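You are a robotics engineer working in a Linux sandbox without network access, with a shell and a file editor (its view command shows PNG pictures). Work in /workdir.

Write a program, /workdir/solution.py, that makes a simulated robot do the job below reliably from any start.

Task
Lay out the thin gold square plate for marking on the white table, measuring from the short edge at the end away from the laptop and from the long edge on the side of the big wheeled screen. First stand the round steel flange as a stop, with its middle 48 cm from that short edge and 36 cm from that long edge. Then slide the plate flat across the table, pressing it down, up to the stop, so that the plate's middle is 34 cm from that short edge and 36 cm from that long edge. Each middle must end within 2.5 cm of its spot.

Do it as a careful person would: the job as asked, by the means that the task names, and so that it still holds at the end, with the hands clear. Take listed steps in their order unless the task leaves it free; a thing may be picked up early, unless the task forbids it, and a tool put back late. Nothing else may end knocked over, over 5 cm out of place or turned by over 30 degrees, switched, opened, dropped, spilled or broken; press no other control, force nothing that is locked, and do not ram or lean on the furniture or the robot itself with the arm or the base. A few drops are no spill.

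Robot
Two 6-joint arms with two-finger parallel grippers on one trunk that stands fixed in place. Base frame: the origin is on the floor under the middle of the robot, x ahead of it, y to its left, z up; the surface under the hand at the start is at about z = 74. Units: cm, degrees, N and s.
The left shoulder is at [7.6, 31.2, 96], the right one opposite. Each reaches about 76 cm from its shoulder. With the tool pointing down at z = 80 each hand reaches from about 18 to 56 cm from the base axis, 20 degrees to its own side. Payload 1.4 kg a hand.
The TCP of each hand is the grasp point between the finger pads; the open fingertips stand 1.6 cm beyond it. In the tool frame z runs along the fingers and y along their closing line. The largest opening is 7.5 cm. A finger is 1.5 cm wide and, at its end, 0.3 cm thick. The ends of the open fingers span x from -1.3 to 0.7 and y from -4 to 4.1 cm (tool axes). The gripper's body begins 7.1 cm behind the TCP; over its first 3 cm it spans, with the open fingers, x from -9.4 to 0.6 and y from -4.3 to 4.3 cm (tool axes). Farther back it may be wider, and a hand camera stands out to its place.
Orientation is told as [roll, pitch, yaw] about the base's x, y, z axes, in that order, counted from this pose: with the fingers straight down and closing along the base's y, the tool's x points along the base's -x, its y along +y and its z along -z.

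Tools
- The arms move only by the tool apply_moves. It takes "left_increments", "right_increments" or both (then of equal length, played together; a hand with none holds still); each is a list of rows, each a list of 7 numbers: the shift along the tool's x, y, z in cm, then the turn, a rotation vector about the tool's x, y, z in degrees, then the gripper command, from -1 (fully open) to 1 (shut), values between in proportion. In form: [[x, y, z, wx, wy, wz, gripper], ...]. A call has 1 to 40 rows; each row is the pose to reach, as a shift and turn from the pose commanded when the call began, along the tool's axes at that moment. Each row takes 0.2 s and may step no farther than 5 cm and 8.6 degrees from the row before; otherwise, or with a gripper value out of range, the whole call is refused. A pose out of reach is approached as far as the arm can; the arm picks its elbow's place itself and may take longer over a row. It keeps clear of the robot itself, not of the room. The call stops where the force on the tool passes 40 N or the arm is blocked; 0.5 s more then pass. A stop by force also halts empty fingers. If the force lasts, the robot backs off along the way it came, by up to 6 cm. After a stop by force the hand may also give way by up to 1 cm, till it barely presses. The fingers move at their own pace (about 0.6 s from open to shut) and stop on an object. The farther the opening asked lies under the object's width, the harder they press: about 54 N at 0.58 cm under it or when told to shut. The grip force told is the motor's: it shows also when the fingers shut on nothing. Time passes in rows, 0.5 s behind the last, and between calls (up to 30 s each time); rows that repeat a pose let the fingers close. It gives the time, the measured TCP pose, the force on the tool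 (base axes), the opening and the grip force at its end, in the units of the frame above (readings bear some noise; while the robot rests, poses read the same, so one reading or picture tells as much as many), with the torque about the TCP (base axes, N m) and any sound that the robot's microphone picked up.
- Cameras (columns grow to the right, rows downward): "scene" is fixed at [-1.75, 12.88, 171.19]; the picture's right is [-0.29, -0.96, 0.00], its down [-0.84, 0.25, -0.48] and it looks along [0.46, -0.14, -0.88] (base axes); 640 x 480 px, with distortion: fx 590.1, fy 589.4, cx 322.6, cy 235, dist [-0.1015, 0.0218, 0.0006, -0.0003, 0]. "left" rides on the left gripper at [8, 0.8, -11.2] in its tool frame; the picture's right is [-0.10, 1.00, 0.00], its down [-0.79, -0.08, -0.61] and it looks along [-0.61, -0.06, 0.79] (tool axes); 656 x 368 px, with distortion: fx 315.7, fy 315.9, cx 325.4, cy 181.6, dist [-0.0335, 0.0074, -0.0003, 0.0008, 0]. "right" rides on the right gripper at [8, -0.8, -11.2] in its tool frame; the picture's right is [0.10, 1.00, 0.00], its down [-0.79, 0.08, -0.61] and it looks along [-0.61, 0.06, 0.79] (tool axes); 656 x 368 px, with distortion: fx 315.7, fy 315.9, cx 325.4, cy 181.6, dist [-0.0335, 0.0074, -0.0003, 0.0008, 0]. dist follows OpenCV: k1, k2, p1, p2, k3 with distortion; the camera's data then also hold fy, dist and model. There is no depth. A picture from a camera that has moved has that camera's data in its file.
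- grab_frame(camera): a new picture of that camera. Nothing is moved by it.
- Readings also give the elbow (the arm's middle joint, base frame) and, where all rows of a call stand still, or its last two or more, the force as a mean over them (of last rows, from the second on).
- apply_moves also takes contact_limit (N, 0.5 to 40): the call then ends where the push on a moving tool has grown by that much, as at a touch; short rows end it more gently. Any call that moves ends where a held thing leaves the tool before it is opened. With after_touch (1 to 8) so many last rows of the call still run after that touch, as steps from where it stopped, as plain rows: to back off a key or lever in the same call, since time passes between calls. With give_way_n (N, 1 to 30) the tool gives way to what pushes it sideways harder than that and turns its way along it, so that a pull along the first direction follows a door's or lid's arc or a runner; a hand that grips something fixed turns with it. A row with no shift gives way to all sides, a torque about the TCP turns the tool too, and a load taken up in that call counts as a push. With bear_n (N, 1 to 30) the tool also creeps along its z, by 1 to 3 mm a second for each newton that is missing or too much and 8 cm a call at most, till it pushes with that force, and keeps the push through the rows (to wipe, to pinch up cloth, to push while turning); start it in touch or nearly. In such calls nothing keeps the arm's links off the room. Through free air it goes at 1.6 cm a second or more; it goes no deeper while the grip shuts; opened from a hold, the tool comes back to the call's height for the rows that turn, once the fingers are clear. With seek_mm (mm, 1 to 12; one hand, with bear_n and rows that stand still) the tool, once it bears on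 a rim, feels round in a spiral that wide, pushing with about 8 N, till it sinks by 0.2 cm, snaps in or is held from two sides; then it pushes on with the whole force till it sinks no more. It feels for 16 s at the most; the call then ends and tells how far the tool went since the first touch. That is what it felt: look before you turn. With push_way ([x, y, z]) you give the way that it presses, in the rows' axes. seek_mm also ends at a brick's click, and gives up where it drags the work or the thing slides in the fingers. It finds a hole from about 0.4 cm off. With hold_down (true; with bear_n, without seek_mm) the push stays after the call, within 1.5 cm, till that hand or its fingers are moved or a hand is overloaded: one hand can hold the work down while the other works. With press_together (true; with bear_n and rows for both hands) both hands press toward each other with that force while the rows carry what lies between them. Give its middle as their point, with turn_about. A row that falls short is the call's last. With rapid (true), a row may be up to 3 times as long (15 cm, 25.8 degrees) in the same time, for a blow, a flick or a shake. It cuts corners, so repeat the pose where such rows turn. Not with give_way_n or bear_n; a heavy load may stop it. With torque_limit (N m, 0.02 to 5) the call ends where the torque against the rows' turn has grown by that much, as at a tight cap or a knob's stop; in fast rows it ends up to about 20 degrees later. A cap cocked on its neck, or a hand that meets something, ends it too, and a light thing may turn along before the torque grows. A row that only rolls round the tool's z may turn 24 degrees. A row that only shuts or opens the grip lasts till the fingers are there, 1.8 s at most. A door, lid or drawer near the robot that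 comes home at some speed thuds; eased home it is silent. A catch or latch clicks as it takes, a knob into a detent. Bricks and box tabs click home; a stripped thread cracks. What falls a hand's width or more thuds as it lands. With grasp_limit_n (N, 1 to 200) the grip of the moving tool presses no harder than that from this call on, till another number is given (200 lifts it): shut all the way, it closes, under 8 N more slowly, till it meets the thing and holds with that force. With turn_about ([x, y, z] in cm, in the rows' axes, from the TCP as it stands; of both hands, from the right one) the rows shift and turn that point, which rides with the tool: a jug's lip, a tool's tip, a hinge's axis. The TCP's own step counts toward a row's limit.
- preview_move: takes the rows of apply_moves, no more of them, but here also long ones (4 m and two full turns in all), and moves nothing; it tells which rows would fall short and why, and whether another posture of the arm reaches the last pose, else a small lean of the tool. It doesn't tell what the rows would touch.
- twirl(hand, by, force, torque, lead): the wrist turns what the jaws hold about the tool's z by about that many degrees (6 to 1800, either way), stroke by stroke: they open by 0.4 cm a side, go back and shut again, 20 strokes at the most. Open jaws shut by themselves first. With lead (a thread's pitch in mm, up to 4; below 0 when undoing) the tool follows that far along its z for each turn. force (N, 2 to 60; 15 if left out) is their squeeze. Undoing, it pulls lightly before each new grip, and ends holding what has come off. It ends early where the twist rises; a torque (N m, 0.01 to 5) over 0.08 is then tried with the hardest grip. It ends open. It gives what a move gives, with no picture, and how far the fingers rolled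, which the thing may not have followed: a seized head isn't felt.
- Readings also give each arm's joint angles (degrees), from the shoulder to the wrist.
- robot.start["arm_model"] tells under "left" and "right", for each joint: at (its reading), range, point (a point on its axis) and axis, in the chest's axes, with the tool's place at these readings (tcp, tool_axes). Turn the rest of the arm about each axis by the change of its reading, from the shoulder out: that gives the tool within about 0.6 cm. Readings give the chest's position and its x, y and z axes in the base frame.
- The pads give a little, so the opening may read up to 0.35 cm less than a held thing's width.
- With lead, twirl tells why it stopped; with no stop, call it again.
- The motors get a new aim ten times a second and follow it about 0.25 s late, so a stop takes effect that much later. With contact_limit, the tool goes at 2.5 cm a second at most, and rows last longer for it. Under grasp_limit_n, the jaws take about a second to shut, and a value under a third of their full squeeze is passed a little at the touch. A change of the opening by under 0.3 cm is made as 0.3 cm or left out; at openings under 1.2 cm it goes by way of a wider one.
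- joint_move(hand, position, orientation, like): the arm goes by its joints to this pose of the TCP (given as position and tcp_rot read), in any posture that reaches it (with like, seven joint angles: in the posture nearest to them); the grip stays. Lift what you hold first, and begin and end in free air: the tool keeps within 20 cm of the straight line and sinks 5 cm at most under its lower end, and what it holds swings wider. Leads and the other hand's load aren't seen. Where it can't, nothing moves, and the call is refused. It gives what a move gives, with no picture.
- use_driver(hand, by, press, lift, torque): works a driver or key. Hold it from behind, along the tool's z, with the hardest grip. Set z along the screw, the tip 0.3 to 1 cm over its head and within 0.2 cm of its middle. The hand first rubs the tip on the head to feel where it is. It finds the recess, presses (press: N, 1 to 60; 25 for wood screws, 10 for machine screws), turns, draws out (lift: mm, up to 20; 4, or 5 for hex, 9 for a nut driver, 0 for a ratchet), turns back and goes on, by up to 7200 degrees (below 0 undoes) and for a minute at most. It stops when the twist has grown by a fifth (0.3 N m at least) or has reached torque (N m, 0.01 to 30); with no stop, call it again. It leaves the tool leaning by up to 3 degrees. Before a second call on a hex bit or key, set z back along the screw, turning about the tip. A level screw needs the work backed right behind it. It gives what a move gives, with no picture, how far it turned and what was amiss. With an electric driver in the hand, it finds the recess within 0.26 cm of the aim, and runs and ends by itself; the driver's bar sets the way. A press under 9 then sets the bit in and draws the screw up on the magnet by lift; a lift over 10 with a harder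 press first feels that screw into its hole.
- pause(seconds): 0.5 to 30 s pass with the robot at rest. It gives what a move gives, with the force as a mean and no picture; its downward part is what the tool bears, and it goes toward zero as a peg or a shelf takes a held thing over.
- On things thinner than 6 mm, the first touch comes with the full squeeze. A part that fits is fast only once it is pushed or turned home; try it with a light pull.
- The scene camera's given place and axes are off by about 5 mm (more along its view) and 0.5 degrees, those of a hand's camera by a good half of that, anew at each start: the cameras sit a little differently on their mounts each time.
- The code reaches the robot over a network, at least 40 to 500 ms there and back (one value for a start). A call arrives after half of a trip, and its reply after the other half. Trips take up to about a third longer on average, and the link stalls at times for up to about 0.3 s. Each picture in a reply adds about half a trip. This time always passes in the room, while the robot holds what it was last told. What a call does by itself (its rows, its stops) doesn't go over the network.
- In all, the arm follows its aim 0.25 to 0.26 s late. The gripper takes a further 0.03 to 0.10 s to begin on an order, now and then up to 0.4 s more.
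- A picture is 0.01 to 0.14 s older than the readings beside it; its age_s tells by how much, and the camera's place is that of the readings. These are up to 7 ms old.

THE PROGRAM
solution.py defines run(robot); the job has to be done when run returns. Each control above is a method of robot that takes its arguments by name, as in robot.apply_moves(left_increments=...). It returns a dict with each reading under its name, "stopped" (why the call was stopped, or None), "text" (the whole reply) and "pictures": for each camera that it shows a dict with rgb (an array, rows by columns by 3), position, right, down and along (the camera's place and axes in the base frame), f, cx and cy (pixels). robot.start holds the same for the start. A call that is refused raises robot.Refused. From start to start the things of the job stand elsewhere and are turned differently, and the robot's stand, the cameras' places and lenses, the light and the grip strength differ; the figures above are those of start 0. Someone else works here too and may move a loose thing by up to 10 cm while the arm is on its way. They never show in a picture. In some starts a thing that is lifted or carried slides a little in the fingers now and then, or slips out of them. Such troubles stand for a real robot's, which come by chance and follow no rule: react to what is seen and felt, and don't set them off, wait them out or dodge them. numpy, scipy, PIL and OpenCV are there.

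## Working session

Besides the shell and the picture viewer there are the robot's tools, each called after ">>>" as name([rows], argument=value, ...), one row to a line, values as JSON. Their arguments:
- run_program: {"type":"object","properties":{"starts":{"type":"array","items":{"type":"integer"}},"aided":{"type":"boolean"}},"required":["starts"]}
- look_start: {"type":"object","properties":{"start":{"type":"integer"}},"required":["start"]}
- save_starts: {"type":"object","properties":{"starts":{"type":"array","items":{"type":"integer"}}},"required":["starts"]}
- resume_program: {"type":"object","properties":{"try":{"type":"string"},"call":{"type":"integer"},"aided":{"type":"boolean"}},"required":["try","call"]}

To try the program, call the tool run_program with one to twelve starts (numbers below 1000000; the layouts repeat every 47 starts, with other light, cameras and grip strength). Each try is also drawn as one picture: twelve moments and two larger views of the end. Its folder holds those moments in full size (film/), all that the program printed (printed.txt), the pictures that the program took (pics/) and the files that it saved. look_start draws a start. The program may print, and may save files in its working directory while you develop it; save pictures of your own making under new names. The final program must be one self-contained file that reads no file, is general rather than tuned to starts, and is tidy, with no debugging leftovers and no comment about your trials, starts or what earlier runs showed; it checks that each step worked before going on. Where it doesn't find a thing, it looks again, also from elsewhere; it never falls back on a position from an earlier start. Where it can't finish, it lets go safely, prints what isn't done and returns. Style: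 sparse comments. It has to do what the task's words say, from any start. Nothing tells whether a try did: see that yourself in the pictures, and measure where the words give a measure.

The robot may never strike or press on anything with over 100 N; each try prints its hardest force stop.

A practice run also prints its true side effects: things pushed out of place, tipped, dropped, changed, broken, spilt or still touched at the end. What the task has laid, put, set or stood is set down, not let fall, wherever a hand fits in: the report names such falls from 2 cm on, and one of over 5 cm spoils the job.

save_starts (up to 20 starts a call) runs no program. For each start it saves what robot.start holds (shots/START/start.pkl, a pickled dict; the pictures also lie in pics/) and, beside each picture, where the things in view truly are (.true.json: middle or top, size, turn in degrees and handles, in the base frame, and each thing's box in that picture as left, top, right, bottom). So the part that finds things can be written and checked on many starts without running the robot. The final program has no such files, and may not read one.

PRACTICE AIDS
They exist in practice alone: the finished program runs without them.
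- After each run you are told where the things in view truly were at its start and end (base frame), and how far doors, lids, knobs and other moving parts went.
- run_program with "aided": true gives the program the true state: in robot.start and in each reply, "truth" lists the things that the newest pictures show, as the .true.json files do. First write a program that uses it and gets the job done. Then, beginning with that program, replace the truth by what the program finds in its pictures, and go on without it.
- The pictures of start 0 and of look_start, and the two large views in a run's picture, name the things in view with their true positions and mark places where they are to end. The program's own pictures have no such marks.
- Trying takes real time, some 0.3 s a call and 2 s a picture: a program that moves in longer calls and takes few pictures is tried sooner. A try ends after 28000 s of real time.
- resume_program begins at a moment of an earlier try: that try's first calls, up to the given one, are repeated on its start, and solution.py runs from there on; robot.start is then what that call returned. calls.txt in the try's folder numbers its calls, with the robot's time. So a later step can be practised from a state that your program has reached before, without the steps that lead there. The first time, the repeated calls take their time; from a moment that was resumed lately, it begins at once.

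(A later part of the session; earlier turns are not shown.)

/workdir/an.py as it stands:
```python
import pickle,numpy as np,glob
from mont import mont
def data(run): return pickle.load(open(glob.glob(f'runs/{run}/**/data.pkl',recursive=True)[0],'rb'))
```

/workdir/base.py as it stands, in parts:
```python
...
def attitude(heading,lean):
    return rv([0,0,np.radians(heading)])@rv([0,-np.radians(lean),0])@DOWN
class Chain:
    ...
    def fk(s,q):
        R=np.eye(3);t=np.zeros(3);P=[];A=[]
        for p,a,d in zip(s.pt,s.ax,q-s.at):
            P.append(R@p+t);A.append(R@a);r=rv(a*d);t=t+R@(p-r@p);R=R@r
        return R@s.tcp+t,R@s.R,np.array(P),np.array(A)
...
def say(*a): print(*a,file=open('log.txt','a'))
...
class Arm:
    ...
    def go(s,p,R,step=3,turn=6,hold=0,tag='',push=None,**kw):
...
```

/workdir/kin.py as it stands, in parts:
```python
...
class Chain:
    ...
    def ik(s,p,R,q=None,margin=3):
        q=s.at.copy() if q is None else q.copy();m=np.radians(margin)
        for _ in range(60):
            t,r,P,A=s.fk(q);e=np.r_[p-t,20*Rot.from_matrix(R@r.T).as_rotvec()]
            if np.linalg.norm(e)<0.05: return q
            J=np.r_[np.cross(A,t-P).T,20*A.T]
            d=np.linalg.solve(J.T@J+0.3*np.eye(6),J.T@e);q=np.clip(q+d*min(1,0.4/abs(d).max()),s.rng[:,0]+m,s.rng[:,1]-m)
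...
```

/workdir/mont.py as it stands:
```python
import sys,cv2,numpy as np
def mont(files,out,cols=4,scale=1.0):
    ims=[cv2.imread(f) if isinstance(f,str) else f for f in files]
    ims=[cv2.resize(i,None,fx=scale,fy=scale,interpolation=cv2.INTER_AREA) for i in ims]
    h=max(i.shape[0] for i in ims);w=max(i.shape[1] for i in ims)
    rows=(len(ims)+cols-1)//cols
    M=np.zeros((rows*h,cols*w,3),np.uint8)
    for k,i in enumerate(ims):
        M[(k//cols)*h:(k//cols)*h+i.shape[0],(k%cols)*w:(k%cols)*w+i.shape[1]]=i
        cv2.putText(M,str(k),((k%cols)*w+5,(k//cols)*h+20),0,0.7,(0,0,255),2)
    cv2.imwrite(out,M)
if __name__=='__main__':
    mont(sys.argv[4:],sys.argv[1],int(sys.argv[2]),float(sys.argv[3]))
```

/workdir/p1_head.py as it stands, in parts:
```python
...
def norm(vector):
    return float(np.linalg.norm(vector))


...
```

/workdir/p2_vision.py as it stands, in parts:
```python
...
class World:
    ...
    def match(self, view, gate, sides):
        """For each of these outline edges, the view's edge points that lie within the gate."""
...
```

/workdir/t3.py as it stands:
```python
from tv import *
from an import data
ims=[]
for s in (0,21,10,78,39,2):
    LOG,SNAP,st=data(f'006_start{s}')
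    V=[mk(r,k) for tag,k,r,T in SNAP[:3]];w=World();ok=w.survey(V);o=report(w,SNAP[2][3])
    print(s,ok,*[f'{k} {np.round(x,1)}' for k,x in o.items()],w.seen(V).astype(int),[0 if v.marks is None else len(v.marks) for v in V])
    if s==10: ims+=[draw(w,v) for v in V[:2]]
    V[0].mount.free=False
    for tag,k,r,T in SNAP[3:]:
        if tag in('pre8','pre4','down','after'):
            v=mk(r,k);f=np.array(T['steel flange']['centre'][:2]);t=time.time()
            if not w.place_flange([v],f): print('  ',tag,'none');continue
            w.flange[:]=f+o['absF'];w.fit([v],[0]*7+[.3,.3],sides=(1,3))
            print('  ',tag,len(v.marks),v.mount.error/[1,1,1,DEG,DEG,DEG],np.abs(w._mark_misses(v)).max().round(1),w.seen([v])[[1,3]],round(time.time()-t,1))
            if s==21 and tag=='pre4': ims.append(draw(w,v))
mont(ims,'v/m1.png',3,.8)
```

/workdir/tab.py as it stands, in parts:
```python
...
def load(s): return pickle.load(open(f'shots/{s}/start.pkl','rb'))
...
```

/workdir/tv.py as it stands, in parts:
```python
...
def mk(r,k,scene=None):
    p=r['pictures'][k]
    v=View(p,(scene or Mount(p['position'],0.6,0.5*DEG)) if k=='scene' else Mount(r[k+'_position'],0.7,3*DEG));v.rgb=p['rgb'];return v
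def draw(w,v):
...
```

```bash
cd /workdir && cat collect.py; ls runs
```

```text
import numpy as np
from scipy.spatial.transform import Rotation as Rot
DOWN = np.diag([-1.0, 1.0, -1.0])
def rv(v):
    v=np.asarray(v,float);a=np.linalg.norm(v)
    if a<1e-12: return np.eye(3)
    k=v/a;K=np.array([[0,-k[2],k[1]],[k[2],0,-k[0]],[-k[1],k[0],0]])
    return np.eye(3)+np.sin(a)*K+(1-np.cos(a))*K@K
def attitude(heading,lean):
    return rv([0,0,np.radians(heading)])@rv([0,-np.radians(lean),0])@DOWN
class Chain:
    def __init__(s,m,chest):
        k=[i for i,r in enumerate(m['range']) if r[1]>r[0]];s.k=k
        s.at=np.radians(m['at'])[k];s.rng=np.radians(m['range'])[k];s.pt=np.array(m['point'])[k]+chest;s.ax=np.array(m['axis'])[k]
        s.tcp=np.array(m['tcp'])+chest;s.R=np.array(m['tool_axes']).T
    def fk(s,q):
        R=np.eye(3);t=np.zeros(3);P=[];A=[]
        for p,a,d in zip(s.pt,s.ax,q-s.at):
            P.append(R@p+t);A.append(R@a);r=rv(a*d);t=t+R@(p-r@p);R=R@r
        return R@s.tcp+t,R@s.R,np.array(P),np.array(A)
    def ik(s,p,R,q=None,margin=3):
        q=s.at.copy() if q is None else q.copy();m=np.radians(margin)
        for _ in range(60):
            t,r,P,A=s.fk(q);e=np.r_[p-t,20*Rot.from_matrix(R@r.T).as_rotvec()]
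            if np.linalg.norm(e)<0.05: return q
            J=np.r_[np.cross(A,t-P).T,20*A.T]
            d=np.linalg.solve(J.T@J+0.3*np.eye(6),J.T@e);q=np.clip(q+d*min(1,0.4/abs(d).max()),s.rng[:,0]+m,s.rng[:,1]-m)
import pickle
K=np.array([80,80,80,40,10,10.])
LOG=[];SNAP=[]
class Arm:
    def __init__(s,robot,name):
        s.robot=robot;s.name=name;s.r=robot.start;s.grip=-1.0;s.push=np.zeros(3)
        s.chain=Chain(robot.start['arm_model'][name],np.array(robot.start['chest position']));s.base=s.chain.pt[0][:2]
        s.cmd=(s.p,s.R)
    @property
    def p(s): return np.array(s.r[s.name+'_position'])
    @property
    def q(s): return np.radians(s.r[s.name+'_joint angles'])[s.chain.k]
    @property
    def R(s): return Rot.from_euler('xyz',s.r[s.name+'_tcp_rot'],degrees=True).as_matrix()@DOWN
    def head(s,p): d=np.array(p[:2])-s.base;return np.degrees(np.arctan2(d[1],d[0]))
    def aim(s,p,R,push):
        if not np.any(push): return np.array(p,float),R
        q=s.chain.ik(np.array(p),R,s.q,0)
        if q is None: q=s.q;print('noik')
        t,r,P,A=s.chain.fk(q);t2,r2=s.chain.fk(q+np.cross(A,t-P)@push/100/K)[:2]
        return p+t2-t,r2@r.T@R
    def go(s,p,R,step=3,turn=6,hold=0,tag='',push=None,**kw):
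        push=s.push if push is None else np.array(push,float)
        p0,R0=s.aim(s.p,s.R,s.push);p1,R1=s.aim(p,R,push);s.push=push
        d=R0.T@(p1-p0);w=np.degrees(Rot.from_matrix(R0.T@R1).as_rotvec())
        n=int(min(40-hold,max(1,np.ceil(np.linalg.norm(d)/step),np.ceil(np.linalg.norm(w)/turn))))
        rows=[[*map(float,d*k/n),*map(float,w*k/n),s.grip] for k in range(1,n+1)]
        s.r=s.robot.apply_moves(**{s.name+'_increments':rows+rows[-1:]*hold},**kw)
        s.cmd=(s.cmd[0]+s.cmd[1]@d,s.cmd[1]@rv(np.radians(w)))
        if s.r['stopped']: s.cmd=(s.p,s.R)
        n=s.name
        LOG.append((tag,n,s.cmd,{k:v for k,v in s.r.items() if k!='pictures'}))
        print(tag,n[0],'p',s.p,'err',(s.p-p).round(2),np.degrees(Rot.from_matrix(s.R@R.T).as_rotvec()).round(1),'F',s.r[n+'_wrist_force'],'gap',s.r[n+'_finger_gap'],s.r['stopped'] or '')
        return s.r
def tframe(tb):
    a=np.radians(tb['yaw']);u=-np.array([np.cos(a),np.sin(a)]);v=np.array([-u[1],u[0]])
    return np.array(tb['top'][:2])-78*u-40*v,u,v
def unit(a): a=np.radians(a);return np.array([np.cos(a),np.sin(a)])
def run(robot):
    try: job(robot)
    finally: pickle.dump((LOG,SNAP,{k:v for k,v in robot.start.items()}),open('data.pkl','wb'))
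def job(robot):
    L=Arm(robot,'left');Rr=Arm(robot,'right');st=robot.start
    T={t['name']:t for t in st['truth']}
    def snap(tag,*cams):
        for k in cams:
            r=robot.grab_frame(camera=k);T.update({t['name']:t for t in r['truth']});SNAP.append((tag,k,r,dict(T)))
        print('   ',[(T[n]['centre'],T[n]['yaw'],T[n]['tilt']) for n in ('steel flange','build plate')])
    def park():
        Rr.go([38,-34,103],attitude(90,8),tag='park');L.go([22,56,103],attitude(-35,10),tag='park')
        snap('survey','scene','right','left')
    park()
    tb=T['window table'];c,u,v=tframe(tb);z=tb['top'][2]
    g=c+48*u+36*v;print('goal',g)
    lean=float(np.clip(30+(np.hypot(*(g-L.base))-59.5)*2.4,25,50));print('lean',lean)
    for back,up in ((8,11),(4,7)):
        f=np.array(T['steel flange']['centre'][:2]);h=L.head(f);R=attitude(h,lean)
        L.go([*(f-back*unit(h)),z+up],R,tag='pre');snap(f'pre{back}','left')
    f=np.array(T['steel flange']['centre'][:2]);L.grip=-0.7
    L.go([*f,z+5.5],R,step=1.5,tag='above')
    L.go([*f,z+2.2],R,step=.7,tag='down');snap('down','left')
    L.grip=1;L.go(L.p,L.R,hold=3,tag='shut');snap('shut','left')
    zg=L.p[2];W=[0,0,5.5]
    L.go(L.p+[0,0,1.5],R,step=.7,push=W,tag='lift');snap('lift','left')
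    h=L.head(g);R=attitude(h,lean)
    L.go([*g,zg+1.5],R,step=1.2,tag='carry');snap('carry','left');L.go([*g,zg+.6],R,step=.5,tag='hover')
    L.go([*g,zg-.5],R,step=.5,push=[0,0,0],tag='set');snap('set','left')
    L.grip=-1;L.go(L.p,L.R,hold=3,tag='open')
    L.go([*(g-4*unit(h)),z+7],R,step=1.5,tag='up');snap('after','left')
    L.go([*(g-14*unit(h)),z+16],R,tag='up')
    park()
    a=T['build plate']['yaw']+180
    pl=np.array(T['build plate']['centre'][:2])-1.25*unit(a+90);gp=c+32*u+35.4*v
    da=(tb['yaw']-T['build plate']['yaw']+90)%180-90
    lean=float(np.clip(30+(max(np.hypot(*(gp-Rr.base)),np.hypot(*(pl-Rr.base)))-59)*2.4,15,45));print('lean',lean,'turn',da)
    h=Rr.head((gp+pl)/2)-da/2;R=attitude(h,lean)
    Rr.go([*(pl-6*unit(h)),z+14],R,tag='hover');snap('hover14','right','scene')
    Rr.go([*pl,z+6],R,step=1.5,tag='hover');snap('hover6','right')
    Rr.go([*pl,z+1.5],R,step=.6,tag='touch');Rr.go(Rr.p,R,step=.6,push=[0,0,-9],tag='press');snap('press','right')
    d=(gp-pl)/np.linalg.norm(gp-pl)
    for k in (0.33,0.67,1,1):
        R=attitude(h+da*min(1,k*1.5),lean)
        Rr.go([*(pl+(gp-pl)*k),Rr.p[2]],R,step=.6,turn=2.5,push=[*(3*d),-9],tag='slide');snap('slide','right')
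    snap('slid','scene')
    Rr.go(Rr.p,Rr.R,step=.7,push=[0,0,0],tag='ease');Rr.go(Rr.p+[*(-6*unit(h+da)),12],R,tag='up');snap('done','right')
    park()
002_start1
005_start0
006_start0
006_start10
006_start2
006_start21
006_start39
006_start78
007_start0
007_start2
008_start0
008_start2
```

View /workdir/start0/pics/000_scene.png

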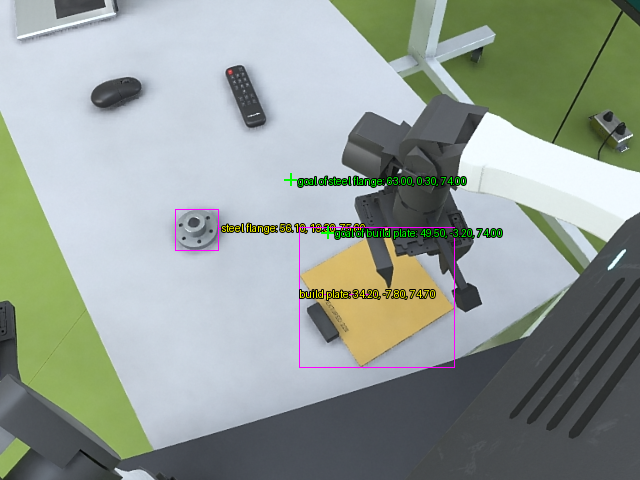

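```bash
cd /workdir && python3 -c "
from an import *
LOG,SNAP,st=data('006_start0')
print(SNAP[1][2].keys(), SNAP[1][2]['pictures']['right'].keys())
print(SNAP[1][2]['text'])
print(st.keys())
print(st['arm_model']['left'])
print(LOG[3][3]['text'])
"; cat solution.py | tail -40
```

```text
dict_keys(['stopped', 'text', 'taken', 'truth', 'pictures']) dict_keys(['position', 'right', 'down', 'along', 'f', 'cx', 'cy', 'fy', 'dist', 'model', 'age_s', 'rgb'])
taken
dict_keys(['stopped', 'text', 'time', 'left_position', 'left_tcp_rot', 'left_wrist_force', 'left_wrist_torque', 'left_finger_gap', 'left_gripper_force', 'left_joint angles', 'left_elbow', 'right_position', 'right_tcp_rot', 'right_wrist_force', 'right_wrist_torque', 'right_finger_gap', 'right_gripper_force', 'right_joint angles', 'right_elbow', 'chest position', 'chest axes', 'truth', 'pictures', 'arm_model'])
{'at': [-35.39, 4.7, 0.0, 97.43, 77.6, 90.58, -35.11], 'range': [[-148.0, 173.0], [-88.0, 118.0], [0.0, 0.0], [2.0, 175.0], [-88.0, 88.0], [2.0, 178.0], [-118.0, 118.0]], 'point': [[6.0, 30.0, -4.09], [7.63, 31.16, 0.0], [7.63, 31.16, 0.0], [9.4, 32.41, 26.31], [29.95, 47.01, 27.03], [33.2, 49.32, 19.65], [29.97, 47.07, 16.1]], 'axis': [[0.0, 0.0, -1.0], [-0.5791, 0.8153, 0.0], [0.0, 0.0, 0.0], [-0.5791, 0.8153, 0.0], [-0.5791, 0.8153, 0.0], [0.8152, 0.5791, 0.0047], [0.002, -0.0109, 0.9999]], 'slides': [False, False, False, False, False, False, False], 'tcp': [25.55, 47.19, 3.01], 'tool_axes': [[-1.0, -0.0049, 0.0019], [-0.0049, 0.9999, 0.0109], [-0.002, 0.0109, -0.9999]]}
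time: 14.7
left_position: [52.44, 20.13, 81.12]
left_tcp_rot: [-0.1, -41.9, -11.9]
left_wrist_force: [-6.8, 2.3, 1.5]
left_wrist_torque: [-0.01, 0.04, -0.07]
left_finger_gap: 7.5
left_gripper_force: 0.1
left_joint angles: [12.0, 31.3, 0.0, 113.7, -6.9, 89.9, 0.0]
left_elbow: [21.4, 26.69, 118.61]
right_position: [37.12, -32.36, 102.83]
right_tcp_rot: [-0.1, -7.2, 84.1]
right_wrist_force: [-3.6, 0.5, -2.7]
right_wrist_torque: [0.01, -0.02, -0.04]
right_finger_gap: 7.5
right_gripper_force: 0.1
right_joint angles: [-0.2, 10.0, 0.0, 81.7, 87.5, 82.8, -84.2]
right_elbow: [12.61, -29.99, 122.0]
left joints allow a turn about the tool's z of: [120.0, -120.0]
chest position: [-0.01, 0.0, 96.0]
chest axes: [[1.0, 0.0, 0.0], [0.0, 1.0, 0.0], [0.0, 0.0, 1.0]]
        d=R0.T@(p1-p0);w=np.degrees(Rot.from_matrix(R0.T@R1).as_rotvec())
        n=int(min(40-hold,max(1,np.ceil(np.linalg.norm(d)/step),np.ceil(np.linalg.norm(w)/turn))))
        rows=[[*map(float,d*k/n),*map(float,w*k/n),s.grip] for k in range(1,n+1)]
        s.r=s.robot.apply_moves(**{s.name+'_increments':rows+rows[-1:]*hold},**kw)
        s.cmd=(s.cmd[0]+s.cmd[1]@d,s.cmd[1]@rv(np.radians(w)))
        if s.r['stopped']: s.cmd=(s.p,s.R)
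        n=s.name
        LOG.append((tag,n,s.cmd,{k:v for k,v in s.r.items() if k!='pictures'}))
        ex=[l for l in s.r['text'].split('\n') if 'reach' in l]
        if ex: s.cmd=(s.p,s.R);say(ex)
        say(tag,n[0],'p',s.p,'err',(s.p-p).round(2),np.degrees(Rot.from_matrix(s.R@R.T).as_rotvec()).round(1),'F',s.r[n+'_wrist_force'],'gap',s.r[n+'_finger_gap'],s.r['stopped'] or '')
        return s.r
def tframe(tb):
    a=np.radians(tb['yaw']);u=-np.array([np.cos(a),np.sin(a)]);v=np.array([-u[1],u[0]])
    return np.array(tb['top'][:2])-78*u-40*v,u,v
def unit(a): a=np.radians(a);return np.array([np.cos(a),np.sin(a)])
def run(robot):
    try: job(robot)
    finally: pickle.dump((LOG,SNAP,{k:v for k,v in robot.start.items()}),open('data.pkl','wb'))
def job(robot):
    A=Arm(robot,'right');st=robot.start
    T={t['name']:t for t in st['truth']}
    def plate():
        T.update({t['name']:t for t in A.r['truth']})
        a=T['build plate']['yaw']+180
        return np.array(T['build plate']['centre'][:2])-1.25*unit(a+90),a
    z=T['build plate']['foot_top_z'][0]+.1
    pl,a=plate();home=pl+[8,0];A.grip=1;sg=1
    for lean,N,off,dirn in [(20,12,0,0),(20,12,4,0),(20,12,-4,0),(20,12,7.5,0),(20,12,-7.5,0),(20,6,7.5,0),(20,20,-7.5,0),(20,12,0,90),(20,12,7.5,90),(20,12,-7.5,90),(20,4,0,90),(33,12,0,90),(36,12,0,90),(39,12,0,90),(42,12,0,90),(45,12,0,90)]:
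        pl,a=plate();h=A.head(home);R=attitude(h,lean)
        to=home+sg*(5 if lean<30 else 3)*unit(dirn+h*(dirn>0));sg=-sg;d=to-pl;n=np.linalg.norm(d);d/=n
        at=pl+off*np.array([d[1],-d[0]])-(R@[.5,0,1.6])[:2]
        A.go([*at,z+5],R,tag='hover');A.go([*at,z+1.9],R,step=1,tag='touch');A.go([*at,z+1.9],R,step=1,push=[0,0,-N],tag='press')
        pl,a=plate();p0=A.p;out=[]
        for k in (0,.25,.5,.75,1):
            A.go([*(at+k*n*d),z+1.9],R,step=.6,turn=2.5,push=[*(0.3*N*d),-N],tag='slide')
            p2,a2=plate()
            out.append(f"{np.linalg.norm(p2-pl):.1f}/{np.linalg.norm((A.p-p0)[:2]):.1f}/{k*n:.1f} r{(a2-a+180)%360-180:.0f} F{np.dot(A.r['right_wrist_force'][:2],d):.0f},{A.r['right_wrist_force'][2]:.0f}")
        print(lean,N,off,dirn,' | '.join(out[::2]))
        A.go(A.p,A.R,step=1,push=[0,0,0],tag='ease');A.go(A.p+[0,0,4],R,tag='up')
```

```bash
cd /workdir && sed -i "s/Mount(r\[k+'_position'\],0.7,3\*DEG)/Mount(np.array(p['position'])+13.8*np.array(p['along']),0.7,3*DEG)/" tv.py && python3 t3.py
```

```text
0 True absF [ 0.4 -0.5] dz -0.1 yaw 0 relF [-0.3  0. ] relP [-0.3  0.1] [32 75  0 80 20 20 20 11] [6, 6, 5]
   pre8 6 [ 0.19 -0.25  0.74  0.39 -3.14  0.36] 3.0 [53. 67.] 0.1
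   pre4 6 [ 0.16 -0.2   0.76  0.42 -3.03  0.36] 5.0 [39. 55.] 0.1
   down 6 [ 0.19 -0.32  0.72  0.43 -3.    0.35] 7.2 [26. 44.] 0.1
   after 6 [ 0.18 -0.51  0.52 -0.24 -2.58 -1.04] 6.9 [64.  0.] 0.1
21 True absF [-0.4  0.1] dz 0.4 yaw 0 relF [-0.1 -0. ] relP [-0.1 -0. ] [53 59  0 52 20 20 20 12] [7, 0, 7]
   pre8 none
   pre4 none
   down none
   after none
10 True absF [ 0.1 -0.2] dz -0.0 yaw 0 relF [-0.1 -0.4] relP [ 0.1 -0.7] [34 92  0 83 20 17 16 12] [7, 0, 6]
   pre8 6 [-0.03  0.06  0.45  0.22 -1.63 -1.41] 1.0 [38. 41.] 0.1
   pre4 6 [-0.05  0.11  0.41  0.21 -1.56 -1.37] 1.2 [31. 34.] 0.1
   down 7 [-0.01  0.18  0.44  0.3  -1.55 -1.45] 8.4 [27. 35.] 0.1
   after 6 [-0.02 -0.2   0.13 -0.   -1.32 -0.83] 1.5 [78.  0.] 0.1
78 True absF [0.3 0.4] dz 0.1 yaw 0 relF [-0.4 -0.1] relP [-0.2 -0.3] [80 35  0 58 20 20 20 12] [7, 7, 6]
   pre8 7 [-0.27 -0.01  0.64 -1.32 -2.5   0.49] 3.0 [24. 40.] 0.1
   pre4 7 [-0.25 -0.    0.77 -1.23 -1.95  0.21] 4.7 [ 0. 39.] 0.1
   down 6 [ 0.52 -0.02  0.45  2.    1.98 -3.33] 6.3 [ 8. 20.] 0.1
   after 5 [-0.11  0.07  0.72 -0.48 -2.66  0.25] 0.6 [49.  0.] 0.1
39 True absF [ 0.1 -0.3] dz 0.3 yaw 0 relF [0.1 0.4] relP [0.  0.7] [38 76  0 95 20 20 20 12] [7, 0, 5]
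   pre8 6 [-0.28 -0.01  0.69 -0.77 -1.   -0.99] 1.5 [72. 62.] 0.1
   pre4 6 [-0.17 -0.07  0.71 -0.8  -0.91 -0.78] 2.8 [52. 43.] 0.1
   down none
   after 6 [ 0.09 -0.09  0.34 -0.67 -0.5  -0.77] 3.0 [61.  0.] 0.1
2 True absF [ 0.6 -0.4] dz 0.2 yaw 0 relF [0.1 0.1] relP [-0.2  0.4] [31 78  0 76 20 19 20 12] [7, 0, 7]
   pre8 5 [ 0.5  -0.08  0.7  -1.26 -1.87  1.97] 0.8 [42. 61.] 0.1
   pre4 5 [ 0.49 -0.13  0.71 -1.27 -1.83  1.95] 1.5 [37. 54.] 0.1
   down 5 [ 0.6  -0.1   0.67 -1.24 -1.92  1.77] 3.4 [23. 48.] 0.1
   after 6 [ 0.54 -0.24  0.52 -1.49 -0.78 -0.05] 7.1 [84.  0.] 0.1
```

```bash
cd /workdir && cat > t4.py <<'E'
from tv import *
from an import data
ims=[]
for s in (0,21,78):
    LOG,SNAP,st=data(f'006_start{s}')
    for tag,k,r,T in SNAP[3:]:
        if tag in('pre4','down','after'): ims.append(r['pictures'][k]['rgb'][...,::-1].copy())
mont(ims,'v/m1.png',3,.8)
E
python3 t4.py
```

```text
(no output)
```

View /workdir/v/m1.png

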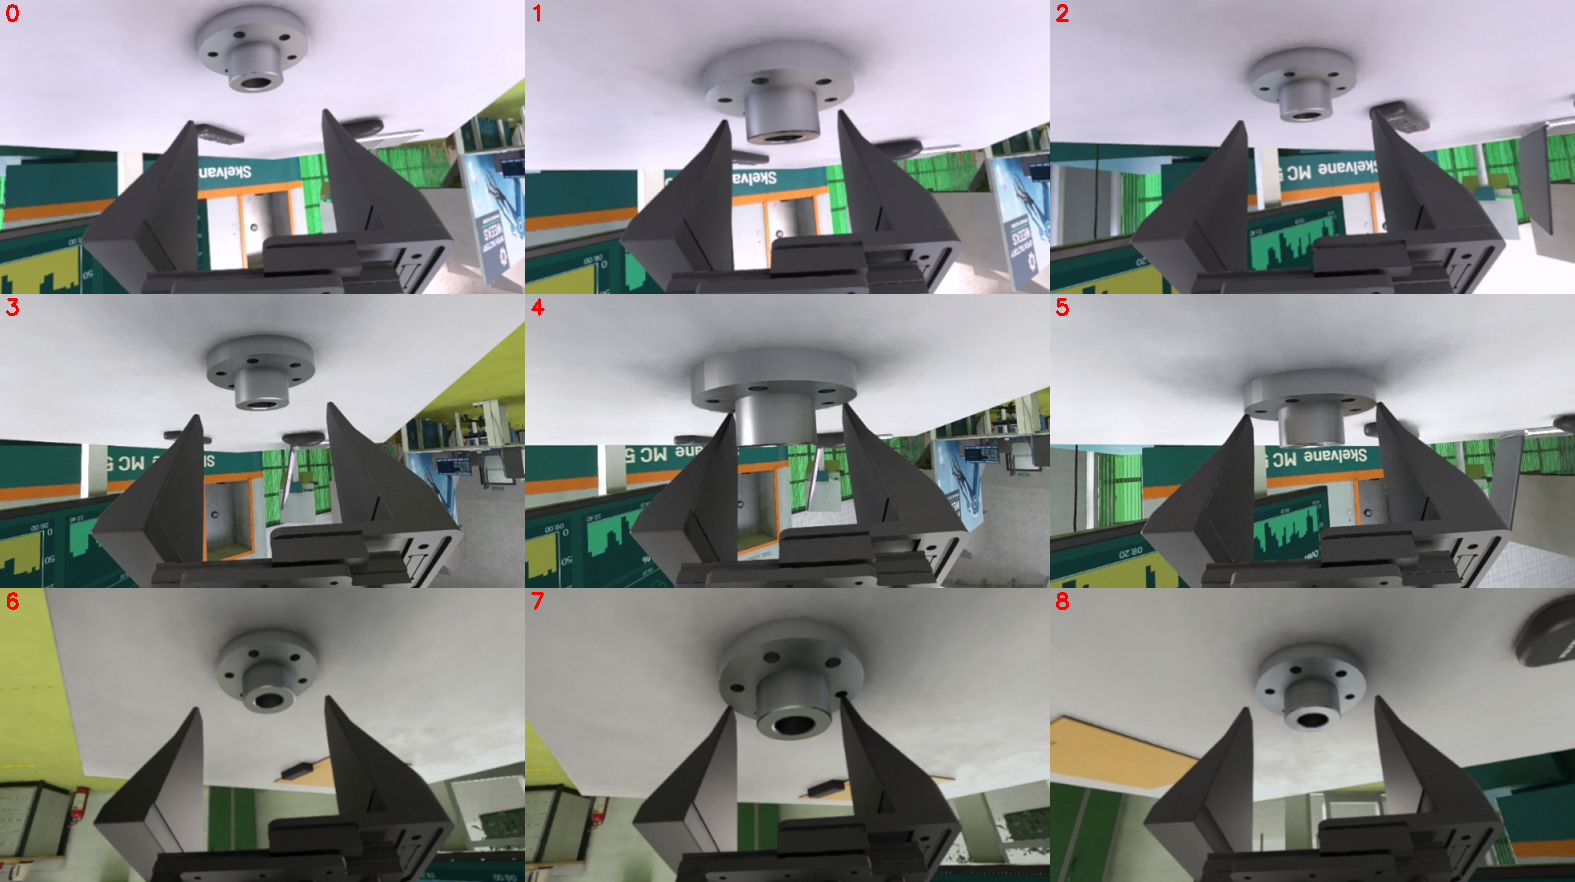

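```bash
cd /workdir
cat base.py > solution.py && cat >> solution.py <<'E'
def run(robot):
    import re
    A=Arm(robot,'left')
    A.go([42,15,88],attitude(-25,20))
    first=True
    for y in (8,45):
      for h in ((-100,-80,-60,-40,0) if y==8 else (0,40)):
        out=[]
        for lean in (0,20,35,50):
            R=attitude(h,lean);rows=[]
            for x in np.arange(44,12,-1.0):
                rows.append([*map(float,A.cmd[1].T@(np.array([x,y,76.5])-A.cmd[0])),*map(float,np.degrees(Rot.from_matrix(A.cmd[1].T@R).as_rotvec())),-1.0])
            r=robot.preview_move(left_increments=rows)
            say(y,h,lean,r['text'])
            if first: print(r.keys(),r['text'][:600]);first=False
E
cat > t5.py <<'E'
from kin import *
from an import data
from tab import load,S
np.set_printoptions(suppress=True,precision=2,linewidth=200)
for s in (0,21,78):
    LOG,SNAP,st=data(f'006_start{s}');E=[]
    for tag,n,cmd,r in LOG:
        c=Chain(st['arm_model'][n],np.array(st['chest position']))
        t,R=c.fk(np.radians(r[n+'_joint angles'])[c.k])[:2];E.append(np.linalg.norm(t-r[n+'_position']))
    print(s,np.round(np.percentile(E,[50,90,100]),2))
P=np.array([load(s)['left_position']+load(s)['right_position']+load(s)['left_tcp_rot']+load(s)['right_tcp_rot'] for s in S if s<47])
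print(P.min(0),P.max(0));print(P[:,:6].round()[::3])
E
python3 t5.py
```

```text
0 [0.04 0.06 0.09]
21 [0.04 0.06 0.08]
78 [0.05 0.07 0.1 ]
[ 19.57   8.74  92.24  25.51 -19.06  92.41  -0.5   -1.    -0.5   -0.6   -0.4   -0.2 ] [ 38.18  59.47 102.63  35.6   -0.15 101.47   0.9    1.     0.3    0.7    0.7    0.3 ]
[[ 26.  47.  99.  26.  -9. 101.]
 [ 29.  56.  93.  32.  -8.  96.]
 [ 35.  18.  93.  32. -11.  98.]
 [ 31.  35.  97.  27.  -2.  93.]
 [ 25.  48. 100.  31. -12. 100.]
 [ 23.  50.  99.  33.  -6.  93.]
 [ 22.  50.  98.  27.  -4.  97.]
 [ 26.  47. 101.  31. -11.  96.]
 [ 29.  56.  94.  26.  -9. 101.]
 [ 24.  49. 100.  31. -12.  98.]
 [ 26.  47. 102.  32. -10.  97.]
 [ 36.  17.  93.  31. -13.  99.]
 [ 27.  58.  94.  27.  -4.  94.]
 [ 25.  48.  97.  32.  -9.  97.]
 [ 27.  58.  93.  27.  -6.  99.]
 [ 30.  15. 100.  30. -15.  98.]]
```

>>> run_program(starts=[0], aided=true)

```text
start 0: the program ran to its end; ended at 16 s after 29 calls; force stops 0; side effects: none; picture: runs/009_start0/film.png
truly, at the start (base frame, cm): steel flange middle [56.1, 19.3, 75.6], turned -59.0 degrees; window table top [91.1, 12.1, 74.0], turned -165.0 degrees; build plate middle [34.2, -7.8, 74.7], turned -165.0 degrees
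truly, at the end (base frame, cm): steel flange middle [56.1, 19.3, 75.6], turned -59.0 degrees; window table top [91.1, 12.1, 74.0], turned -165.0 degrees; build plate middle [34.2, -7.8, 74.7], turned -165.0 degrees
dict_keys(['stopped', 'text', 'left hand would fall short', 'truth', 'pictures']) left hand would fall short: row 22, 23, 24, 25, 26, 27, 28, 29, 30, 31, 32 (row 22: the arm would meet the robot's body; short by 1.2 cm and 0.0 degrees; no clear posture reaches the last pose from here)
```

```bash
cd /workdir && python3 - <<'E'
import re,glob,numpy as np
from kin import *
from tab import load
d=load(0);c=Chain(d['arm_model']['left'],np.array(d['chest position']))
for l in open(glob.glob('runs/009_start0/**/log.txt',recursive=True)[0]):
    m=re.match(r'(\d+) (-?\d+) (\d+) (.*)',l)
    if not m: continue
    y,h,lean=map(int,m.groups()[:3]);k=re.search(r'\(row (\d+): ([^;]*); short by ([\d.]+)',l)
    if not k: print(y,h,lean,m[4][:60]);continue
    x=45-int(k[1]);R=attitude(h,lean);p=np.array([x,y,76.5])
    print(y,h,lean,'x',x,k[2][:30],k[3],'cam',(p+R@[8,.8,-11.2]).round(1),'wrist',(p+R@[-4.4,0,-20]).round(1),'ik',c.ik(p,R,None,0) is not None)
E
```

```text
8 -100 0 x 23 the arm would meet the robot's 1.2 cam [25.2 15.7 87.7] wrist [22.2  3.7 96.5] ik True
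8 -100 20 x 23 the arm would meet the robot's 0.8 cam [25.8 19.  84.3] wrist [23.5 10.7 96.8] ik True
8 -100 35 x 22 the arm would meet the robot's 1.1 cam [25.  20.6 81.1] wrist [23.4 15.7 95.4] ik True
8 -100 50 x 22 the arm would meet the robot's 0.6 cam [25.2 21.4 77.6] wrist [24.2 20.3 92.7] ik True
8 -80 0 x 22 the arm would meet the robot's 0.7 cam [21.4 16.  87.7] wrist [22.8  3.7 96.5] ik True
8 -80 20 x 22 the arm would meet the robot's 1.0 cam [20.8 19.3 84.3] wrist [21.5 10.7 96.8] ik True
8 -80 35 x 22 the arm would meet the robot's 1.2 cam [20.5 20.9 81.1] wrist [20.6 15.7 95.4] ik True
8 -80 50 x 23 the arm would meet the robot's 0.5 cam [21.4 21.7 77.6] wrist [20.8 20.3 92.7] ik True
8 -60 0 x 21 the arm would meet the robot's 1.1 cam [17.7 15.3 87.7] wrist [23.2  4.2 96.5] ik True
8 -60 20 x 22 the arm would meet the robot's 1.2 cam [17.  18.2 84.3] wrist [20.6 10.3 96.8] ik True
8 -60 35 x 23 the arm would meet the robot's 1.1 cam [17.2 19.6 81.1] wrist [19.1 14.8 95.4] ik True
8 -60 50 x 24 the arm would meet the robot's 0.4 cam [17.8 20.3 77.6] wrist [17.8 18.8 92.7] ik True
8 -40 0 x 20 the arm would meet the robot's 0.9 cam [14.4 13.8 87.7] wrist [23.4  5.2 96.5] ik True
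8 -40 20 x 26 the arm would meet the robot's 1.0 cam [17.8 15.9 84.3] wrist [23.9  9.7 96.8] ik True
8 -40 35 x 27 the arm would meet the robot's 1.2 cam [17.6 17.  81.1] wrist [21.  13.1 95.4] ik True
8 -40 50 x 26 the arm would meet the robot's 1.0 cam [16.  17.4 77.6] wrist [16.4 16.  92.7] ik True
8 0 0 x 16 the arm would meet the robot's 1.1 cam [ 8.   8.8 87.7] wrist [20.4  8.  96.5] ik True
8 0 20 x 29 the arm would meet the robot's 1.2 cam [17.7  8.8 84.3] wrist [26.3  8.  96.8] ik True
8 0 35 x 31 the arm would meet the robot's 0.9 cam [18.   8.8 81.1] wrist [23.1  8.  95.4] ik True
8 0 50 x 30 the arm would meet the robot's 0.7 cam [16.3  8.8 77.6] wrist [17.5  8.  92.7] ik True
45 0 0 x 16 the arm would meet the robot's 1.1 cam [ 8.  45.8 87.7] wrist [20.4 45.  96.5] ik True
45 0 20 x 19 the arm would meet the robot's 0.7 cam [ 7.7 45.8 84.3] wrist [16.3 45.  96.8] ik True
45 0 35 x 21 the arm would meet the robot's 0.6 cam [ 8.  45.8 81.1] wrist [13.1 45.  95.4] ik True
45 0 50 x 23 the arm would meet the robot's 0.8 cam [ 9.3 45.8 77.6] wrist [10.5 45.  92.7] ik True
45 40 0 x 15 the arm would meet the robot's 0.7 cam [ 8.4 40.5 87.7] wrist [18.4 47.8 96.5] ik True
45 40 20 x 27 the arm would meet the robot's 1.2 cam [17.8 38.3 84.3] wrist [24.9 43.3 96.8] ik True
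45 40 35 x 29 the arm would meet the robot's 0.5 cam [18.5 37.3 81.1] wrist [23.  39.9 95.4] ik True
45 40 50 x 27 the arm would meet the robot's 1.0 cam [16.  36.8 77.6] wrist [17.4 37.  92.7] ik False
```

```bash
cd /workdir
python3 - <<'E'
from kin import *
from an import data
np.set_printoptions(suppress=True,precision=1,linewidth=200)
for s in (21,39):
    LOG,SNAP,st=data(f'006_start{s}')
    for tag,n,cmd,r in LOG[:16]:
        if n!='left': continue
        c=Chain(st['arm_model'][n],np.array(st['chest position']));q=np.radians(r[n+'_joint angles'])[c.k]
        qc=c.ik(cmd[0],cmd[1],q,0)
        print(s,tag,np.array(r[n+'_position'])-cmd[0],np.degrees(q),None if qc is None else np.degrees(q-qc),r[n+'_wrist_force'],'reach' in r['text'])
E
```

```text
21 park [ 0.1 -0.4 -0.2] [-54.4   7.3  84.7  87.4  80.9 -88.1] None [1.3, -0.6, -0.4] True
21 pre [ 0.7  0.5 -0.2] [  7.1  11.5 139.  -20.9  89.   -0.2] [-0.7  1.7 -1.6  0.2  0.4  0.1] [2.5, 0.2, 0.7] False
21 pre [ 0.2  0.5 -0.5] [  8.2  26.7 132.4 -28.9  90.7   0.3] [-0.4  1.1 -0.6 -0.1  0.9  0.3] [-4.8, 2.0, 3.7] False
21 above [ 0.8  0.5 -0. ] [  7.9  35.4 119.9 -26.   90.5   0.2] [-0.3  1.1 -1.7  0.4  1.4  0.4] [-5.0, 0.4, 2.2] False
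21 down [2.  0.3 1.3] [  7.8  41.  120.1 -34.1  90.    0.1] [-0.3  0.4 -2.5 -1.2  1.3  0.4] [-0.6, -1.1, 4.5] False
21 shut [2.3 0.2 1.6] [  7.8  41.  119.9 -34.7  89.7   0.1] [-0.3  0.4 -2.7 -1.8  1.   0.4] [-0.5, -0.3, 3.9] False
21 lift [-0.2  0.6 -2.3] [  7.8  39.5 116.2 -23.7  89.8  -0.4] [-0.4  3.6 -1.2 -0.1  0.6 -0.2] [-0.5, -0.1, -7.9] False
21 carry [ 0.3  2.2 -2.6] [26.8 86.2 19.3 25.2 91.  -0.2] [-1.5  5.3 -6.9  4.7  0.9  0.1] [-4.5, 1.7, -1.3] True
21 hover [-0.1  2.1 -2.5] [28.1 87.8 16.8 26.  90.6  0. ] [-1.1  4.1 -5.   4.7  1.5  0.1] [-3.7, 2.7, 0.2] False
21 set [2.3 1.9 3.3] [27.  88.  17.7 22.6 90.1 -0.3] [-1.9 -3.   0.7 -1.1  1.5 -0.1] [-2.5, 3.1, 4.4] True
21 open [2.4 2.1 3.5] [26.9 87.8 17.8 22.6 90.2 -0.3] [-2.  -3.1  0.6 -0.9  1.6 -0.1] [1.8, -0.6, -0.1] True
21 up [1.4 1.  0.4] [29.  66.6 62.   0.2 91.6  0.5] [-0.6 -1.3  4.7 -8.1  3.3  0.5] [10.2, -4.5, -0.3] False
21 up [ 0.   0.7 -0.5] [27.6 34.2 92.3  4.5 89.6  0.3] [ 0.3 -2.3  7.2 -8.7  3.4  1.5] [6.3, -3.8, -0.7] False
21 park [-2.9 -2.4 -3.3] [-52.9   6.6  85.3  87.2  78.8 -87.7] None [-1.7, -2.5, -2.9] True
39 park [-0.1 -0.1 -0.3] [-55.5   7.4  84.7  87.5  80.2 -90.6] None [-2.2, -4.9, -4.5] False
39 pre [-0.3  0.2  0. ] [ 13.3  13.5 135.3 -18.6  89.3   0.1] [-0.2 -0.7  0.7  0.2 -0.2 -0.2] [-4.7, 2.6, 1.5] False
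39 pre [-0.3  0.1  0.1] [ 13.6  28.7 126.5 -24.8  89.6   0.1] [-0.3 -0.8  0.3  1.  -0.6 -0.1] [-5.3, 3.3, 2.5] False
39 above [ 0.  -0.   0.5] [ 13.8  37.1 116.4 -24.7  90.3   0.1] [-0.1 -0.9  0.4 -0.2 -0.3  0. ] [-4.2, 1.6, 1.7] False
39 down [0.2 0.  0.6] [ 13.7  43.1 116.3 -29.6  90.4   0.1] [-0.1 -0.9  0.3 -0.2  0.1  0.1] [-1.6, 0.5, 2.9] False
39 shut [ 0.2 -0.1  0.6] [ 13.8  43.2 116.3 -29.9  90.3   0.1] [ 0.  -0.8  0.3 -0.5  0.   0.1] [-2.4, 1.3, 3.3] False
39 lift [-2.1  0.6 -3.2] [ 13.5  41.8 115.7 -25.5  89.9   0. ] [-0.2  2.4  1.1  1.9 -0.1  0.1] [0.0, -1.2, -7.5] False
39 carry [-2.4  1.5 -5. ] [25.3 81.1 29.5 21.6 90.5  0.2] [-0.3  1.7  2.4  4.7  0.2  0.5] [-4.8, 2.6, -3.8] False
39 hover [-2.1  1.5 -4.8] [25.4 87.4 20.5 21.6 90.1 -0.3] [-0.2  2.9 -0.7  6.2  0.4  0.1] [-8.6, 4.0, -2.3] False
39 set [0.4 0.1 1. ] [25.5 90.5 17.5 18.3 89.9 -0.1] [-0.2 -0.  -1.5  0.8  0.2  0.1] [-3.2, 2.1, 2.8] False
39 open [0.5 0.2 1.1] [25.4 90.4 17.5 18.3 89.8 -0.1] [-0.3 -0.1 -1.6  0.8  0.1  0.1] [-0.4, 1.5, 0.5] False
39 up [-0.2  0.2 -0.8] [25.6 64.4 61.8  5.3 89.6 -0.3] [-0.1  0.5  0.6 -0.5 -0.3 -0.3] [4.5, -1.5, -2.0] False
39 up [ 0.3  0.  -0.4] [25.3 32.9 93.6  3.4 89.9  0. ] [-0.3  1.  -0.8  0.2 -0.3 -0.3] [8.4, -3.5, -0.9] False
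39 park [ 0.5 -1.  -0.2] [-55.2   5.9  86.1  87.5  78.7 -89.9] None [-1.6, -3.9, -3.1] True
```

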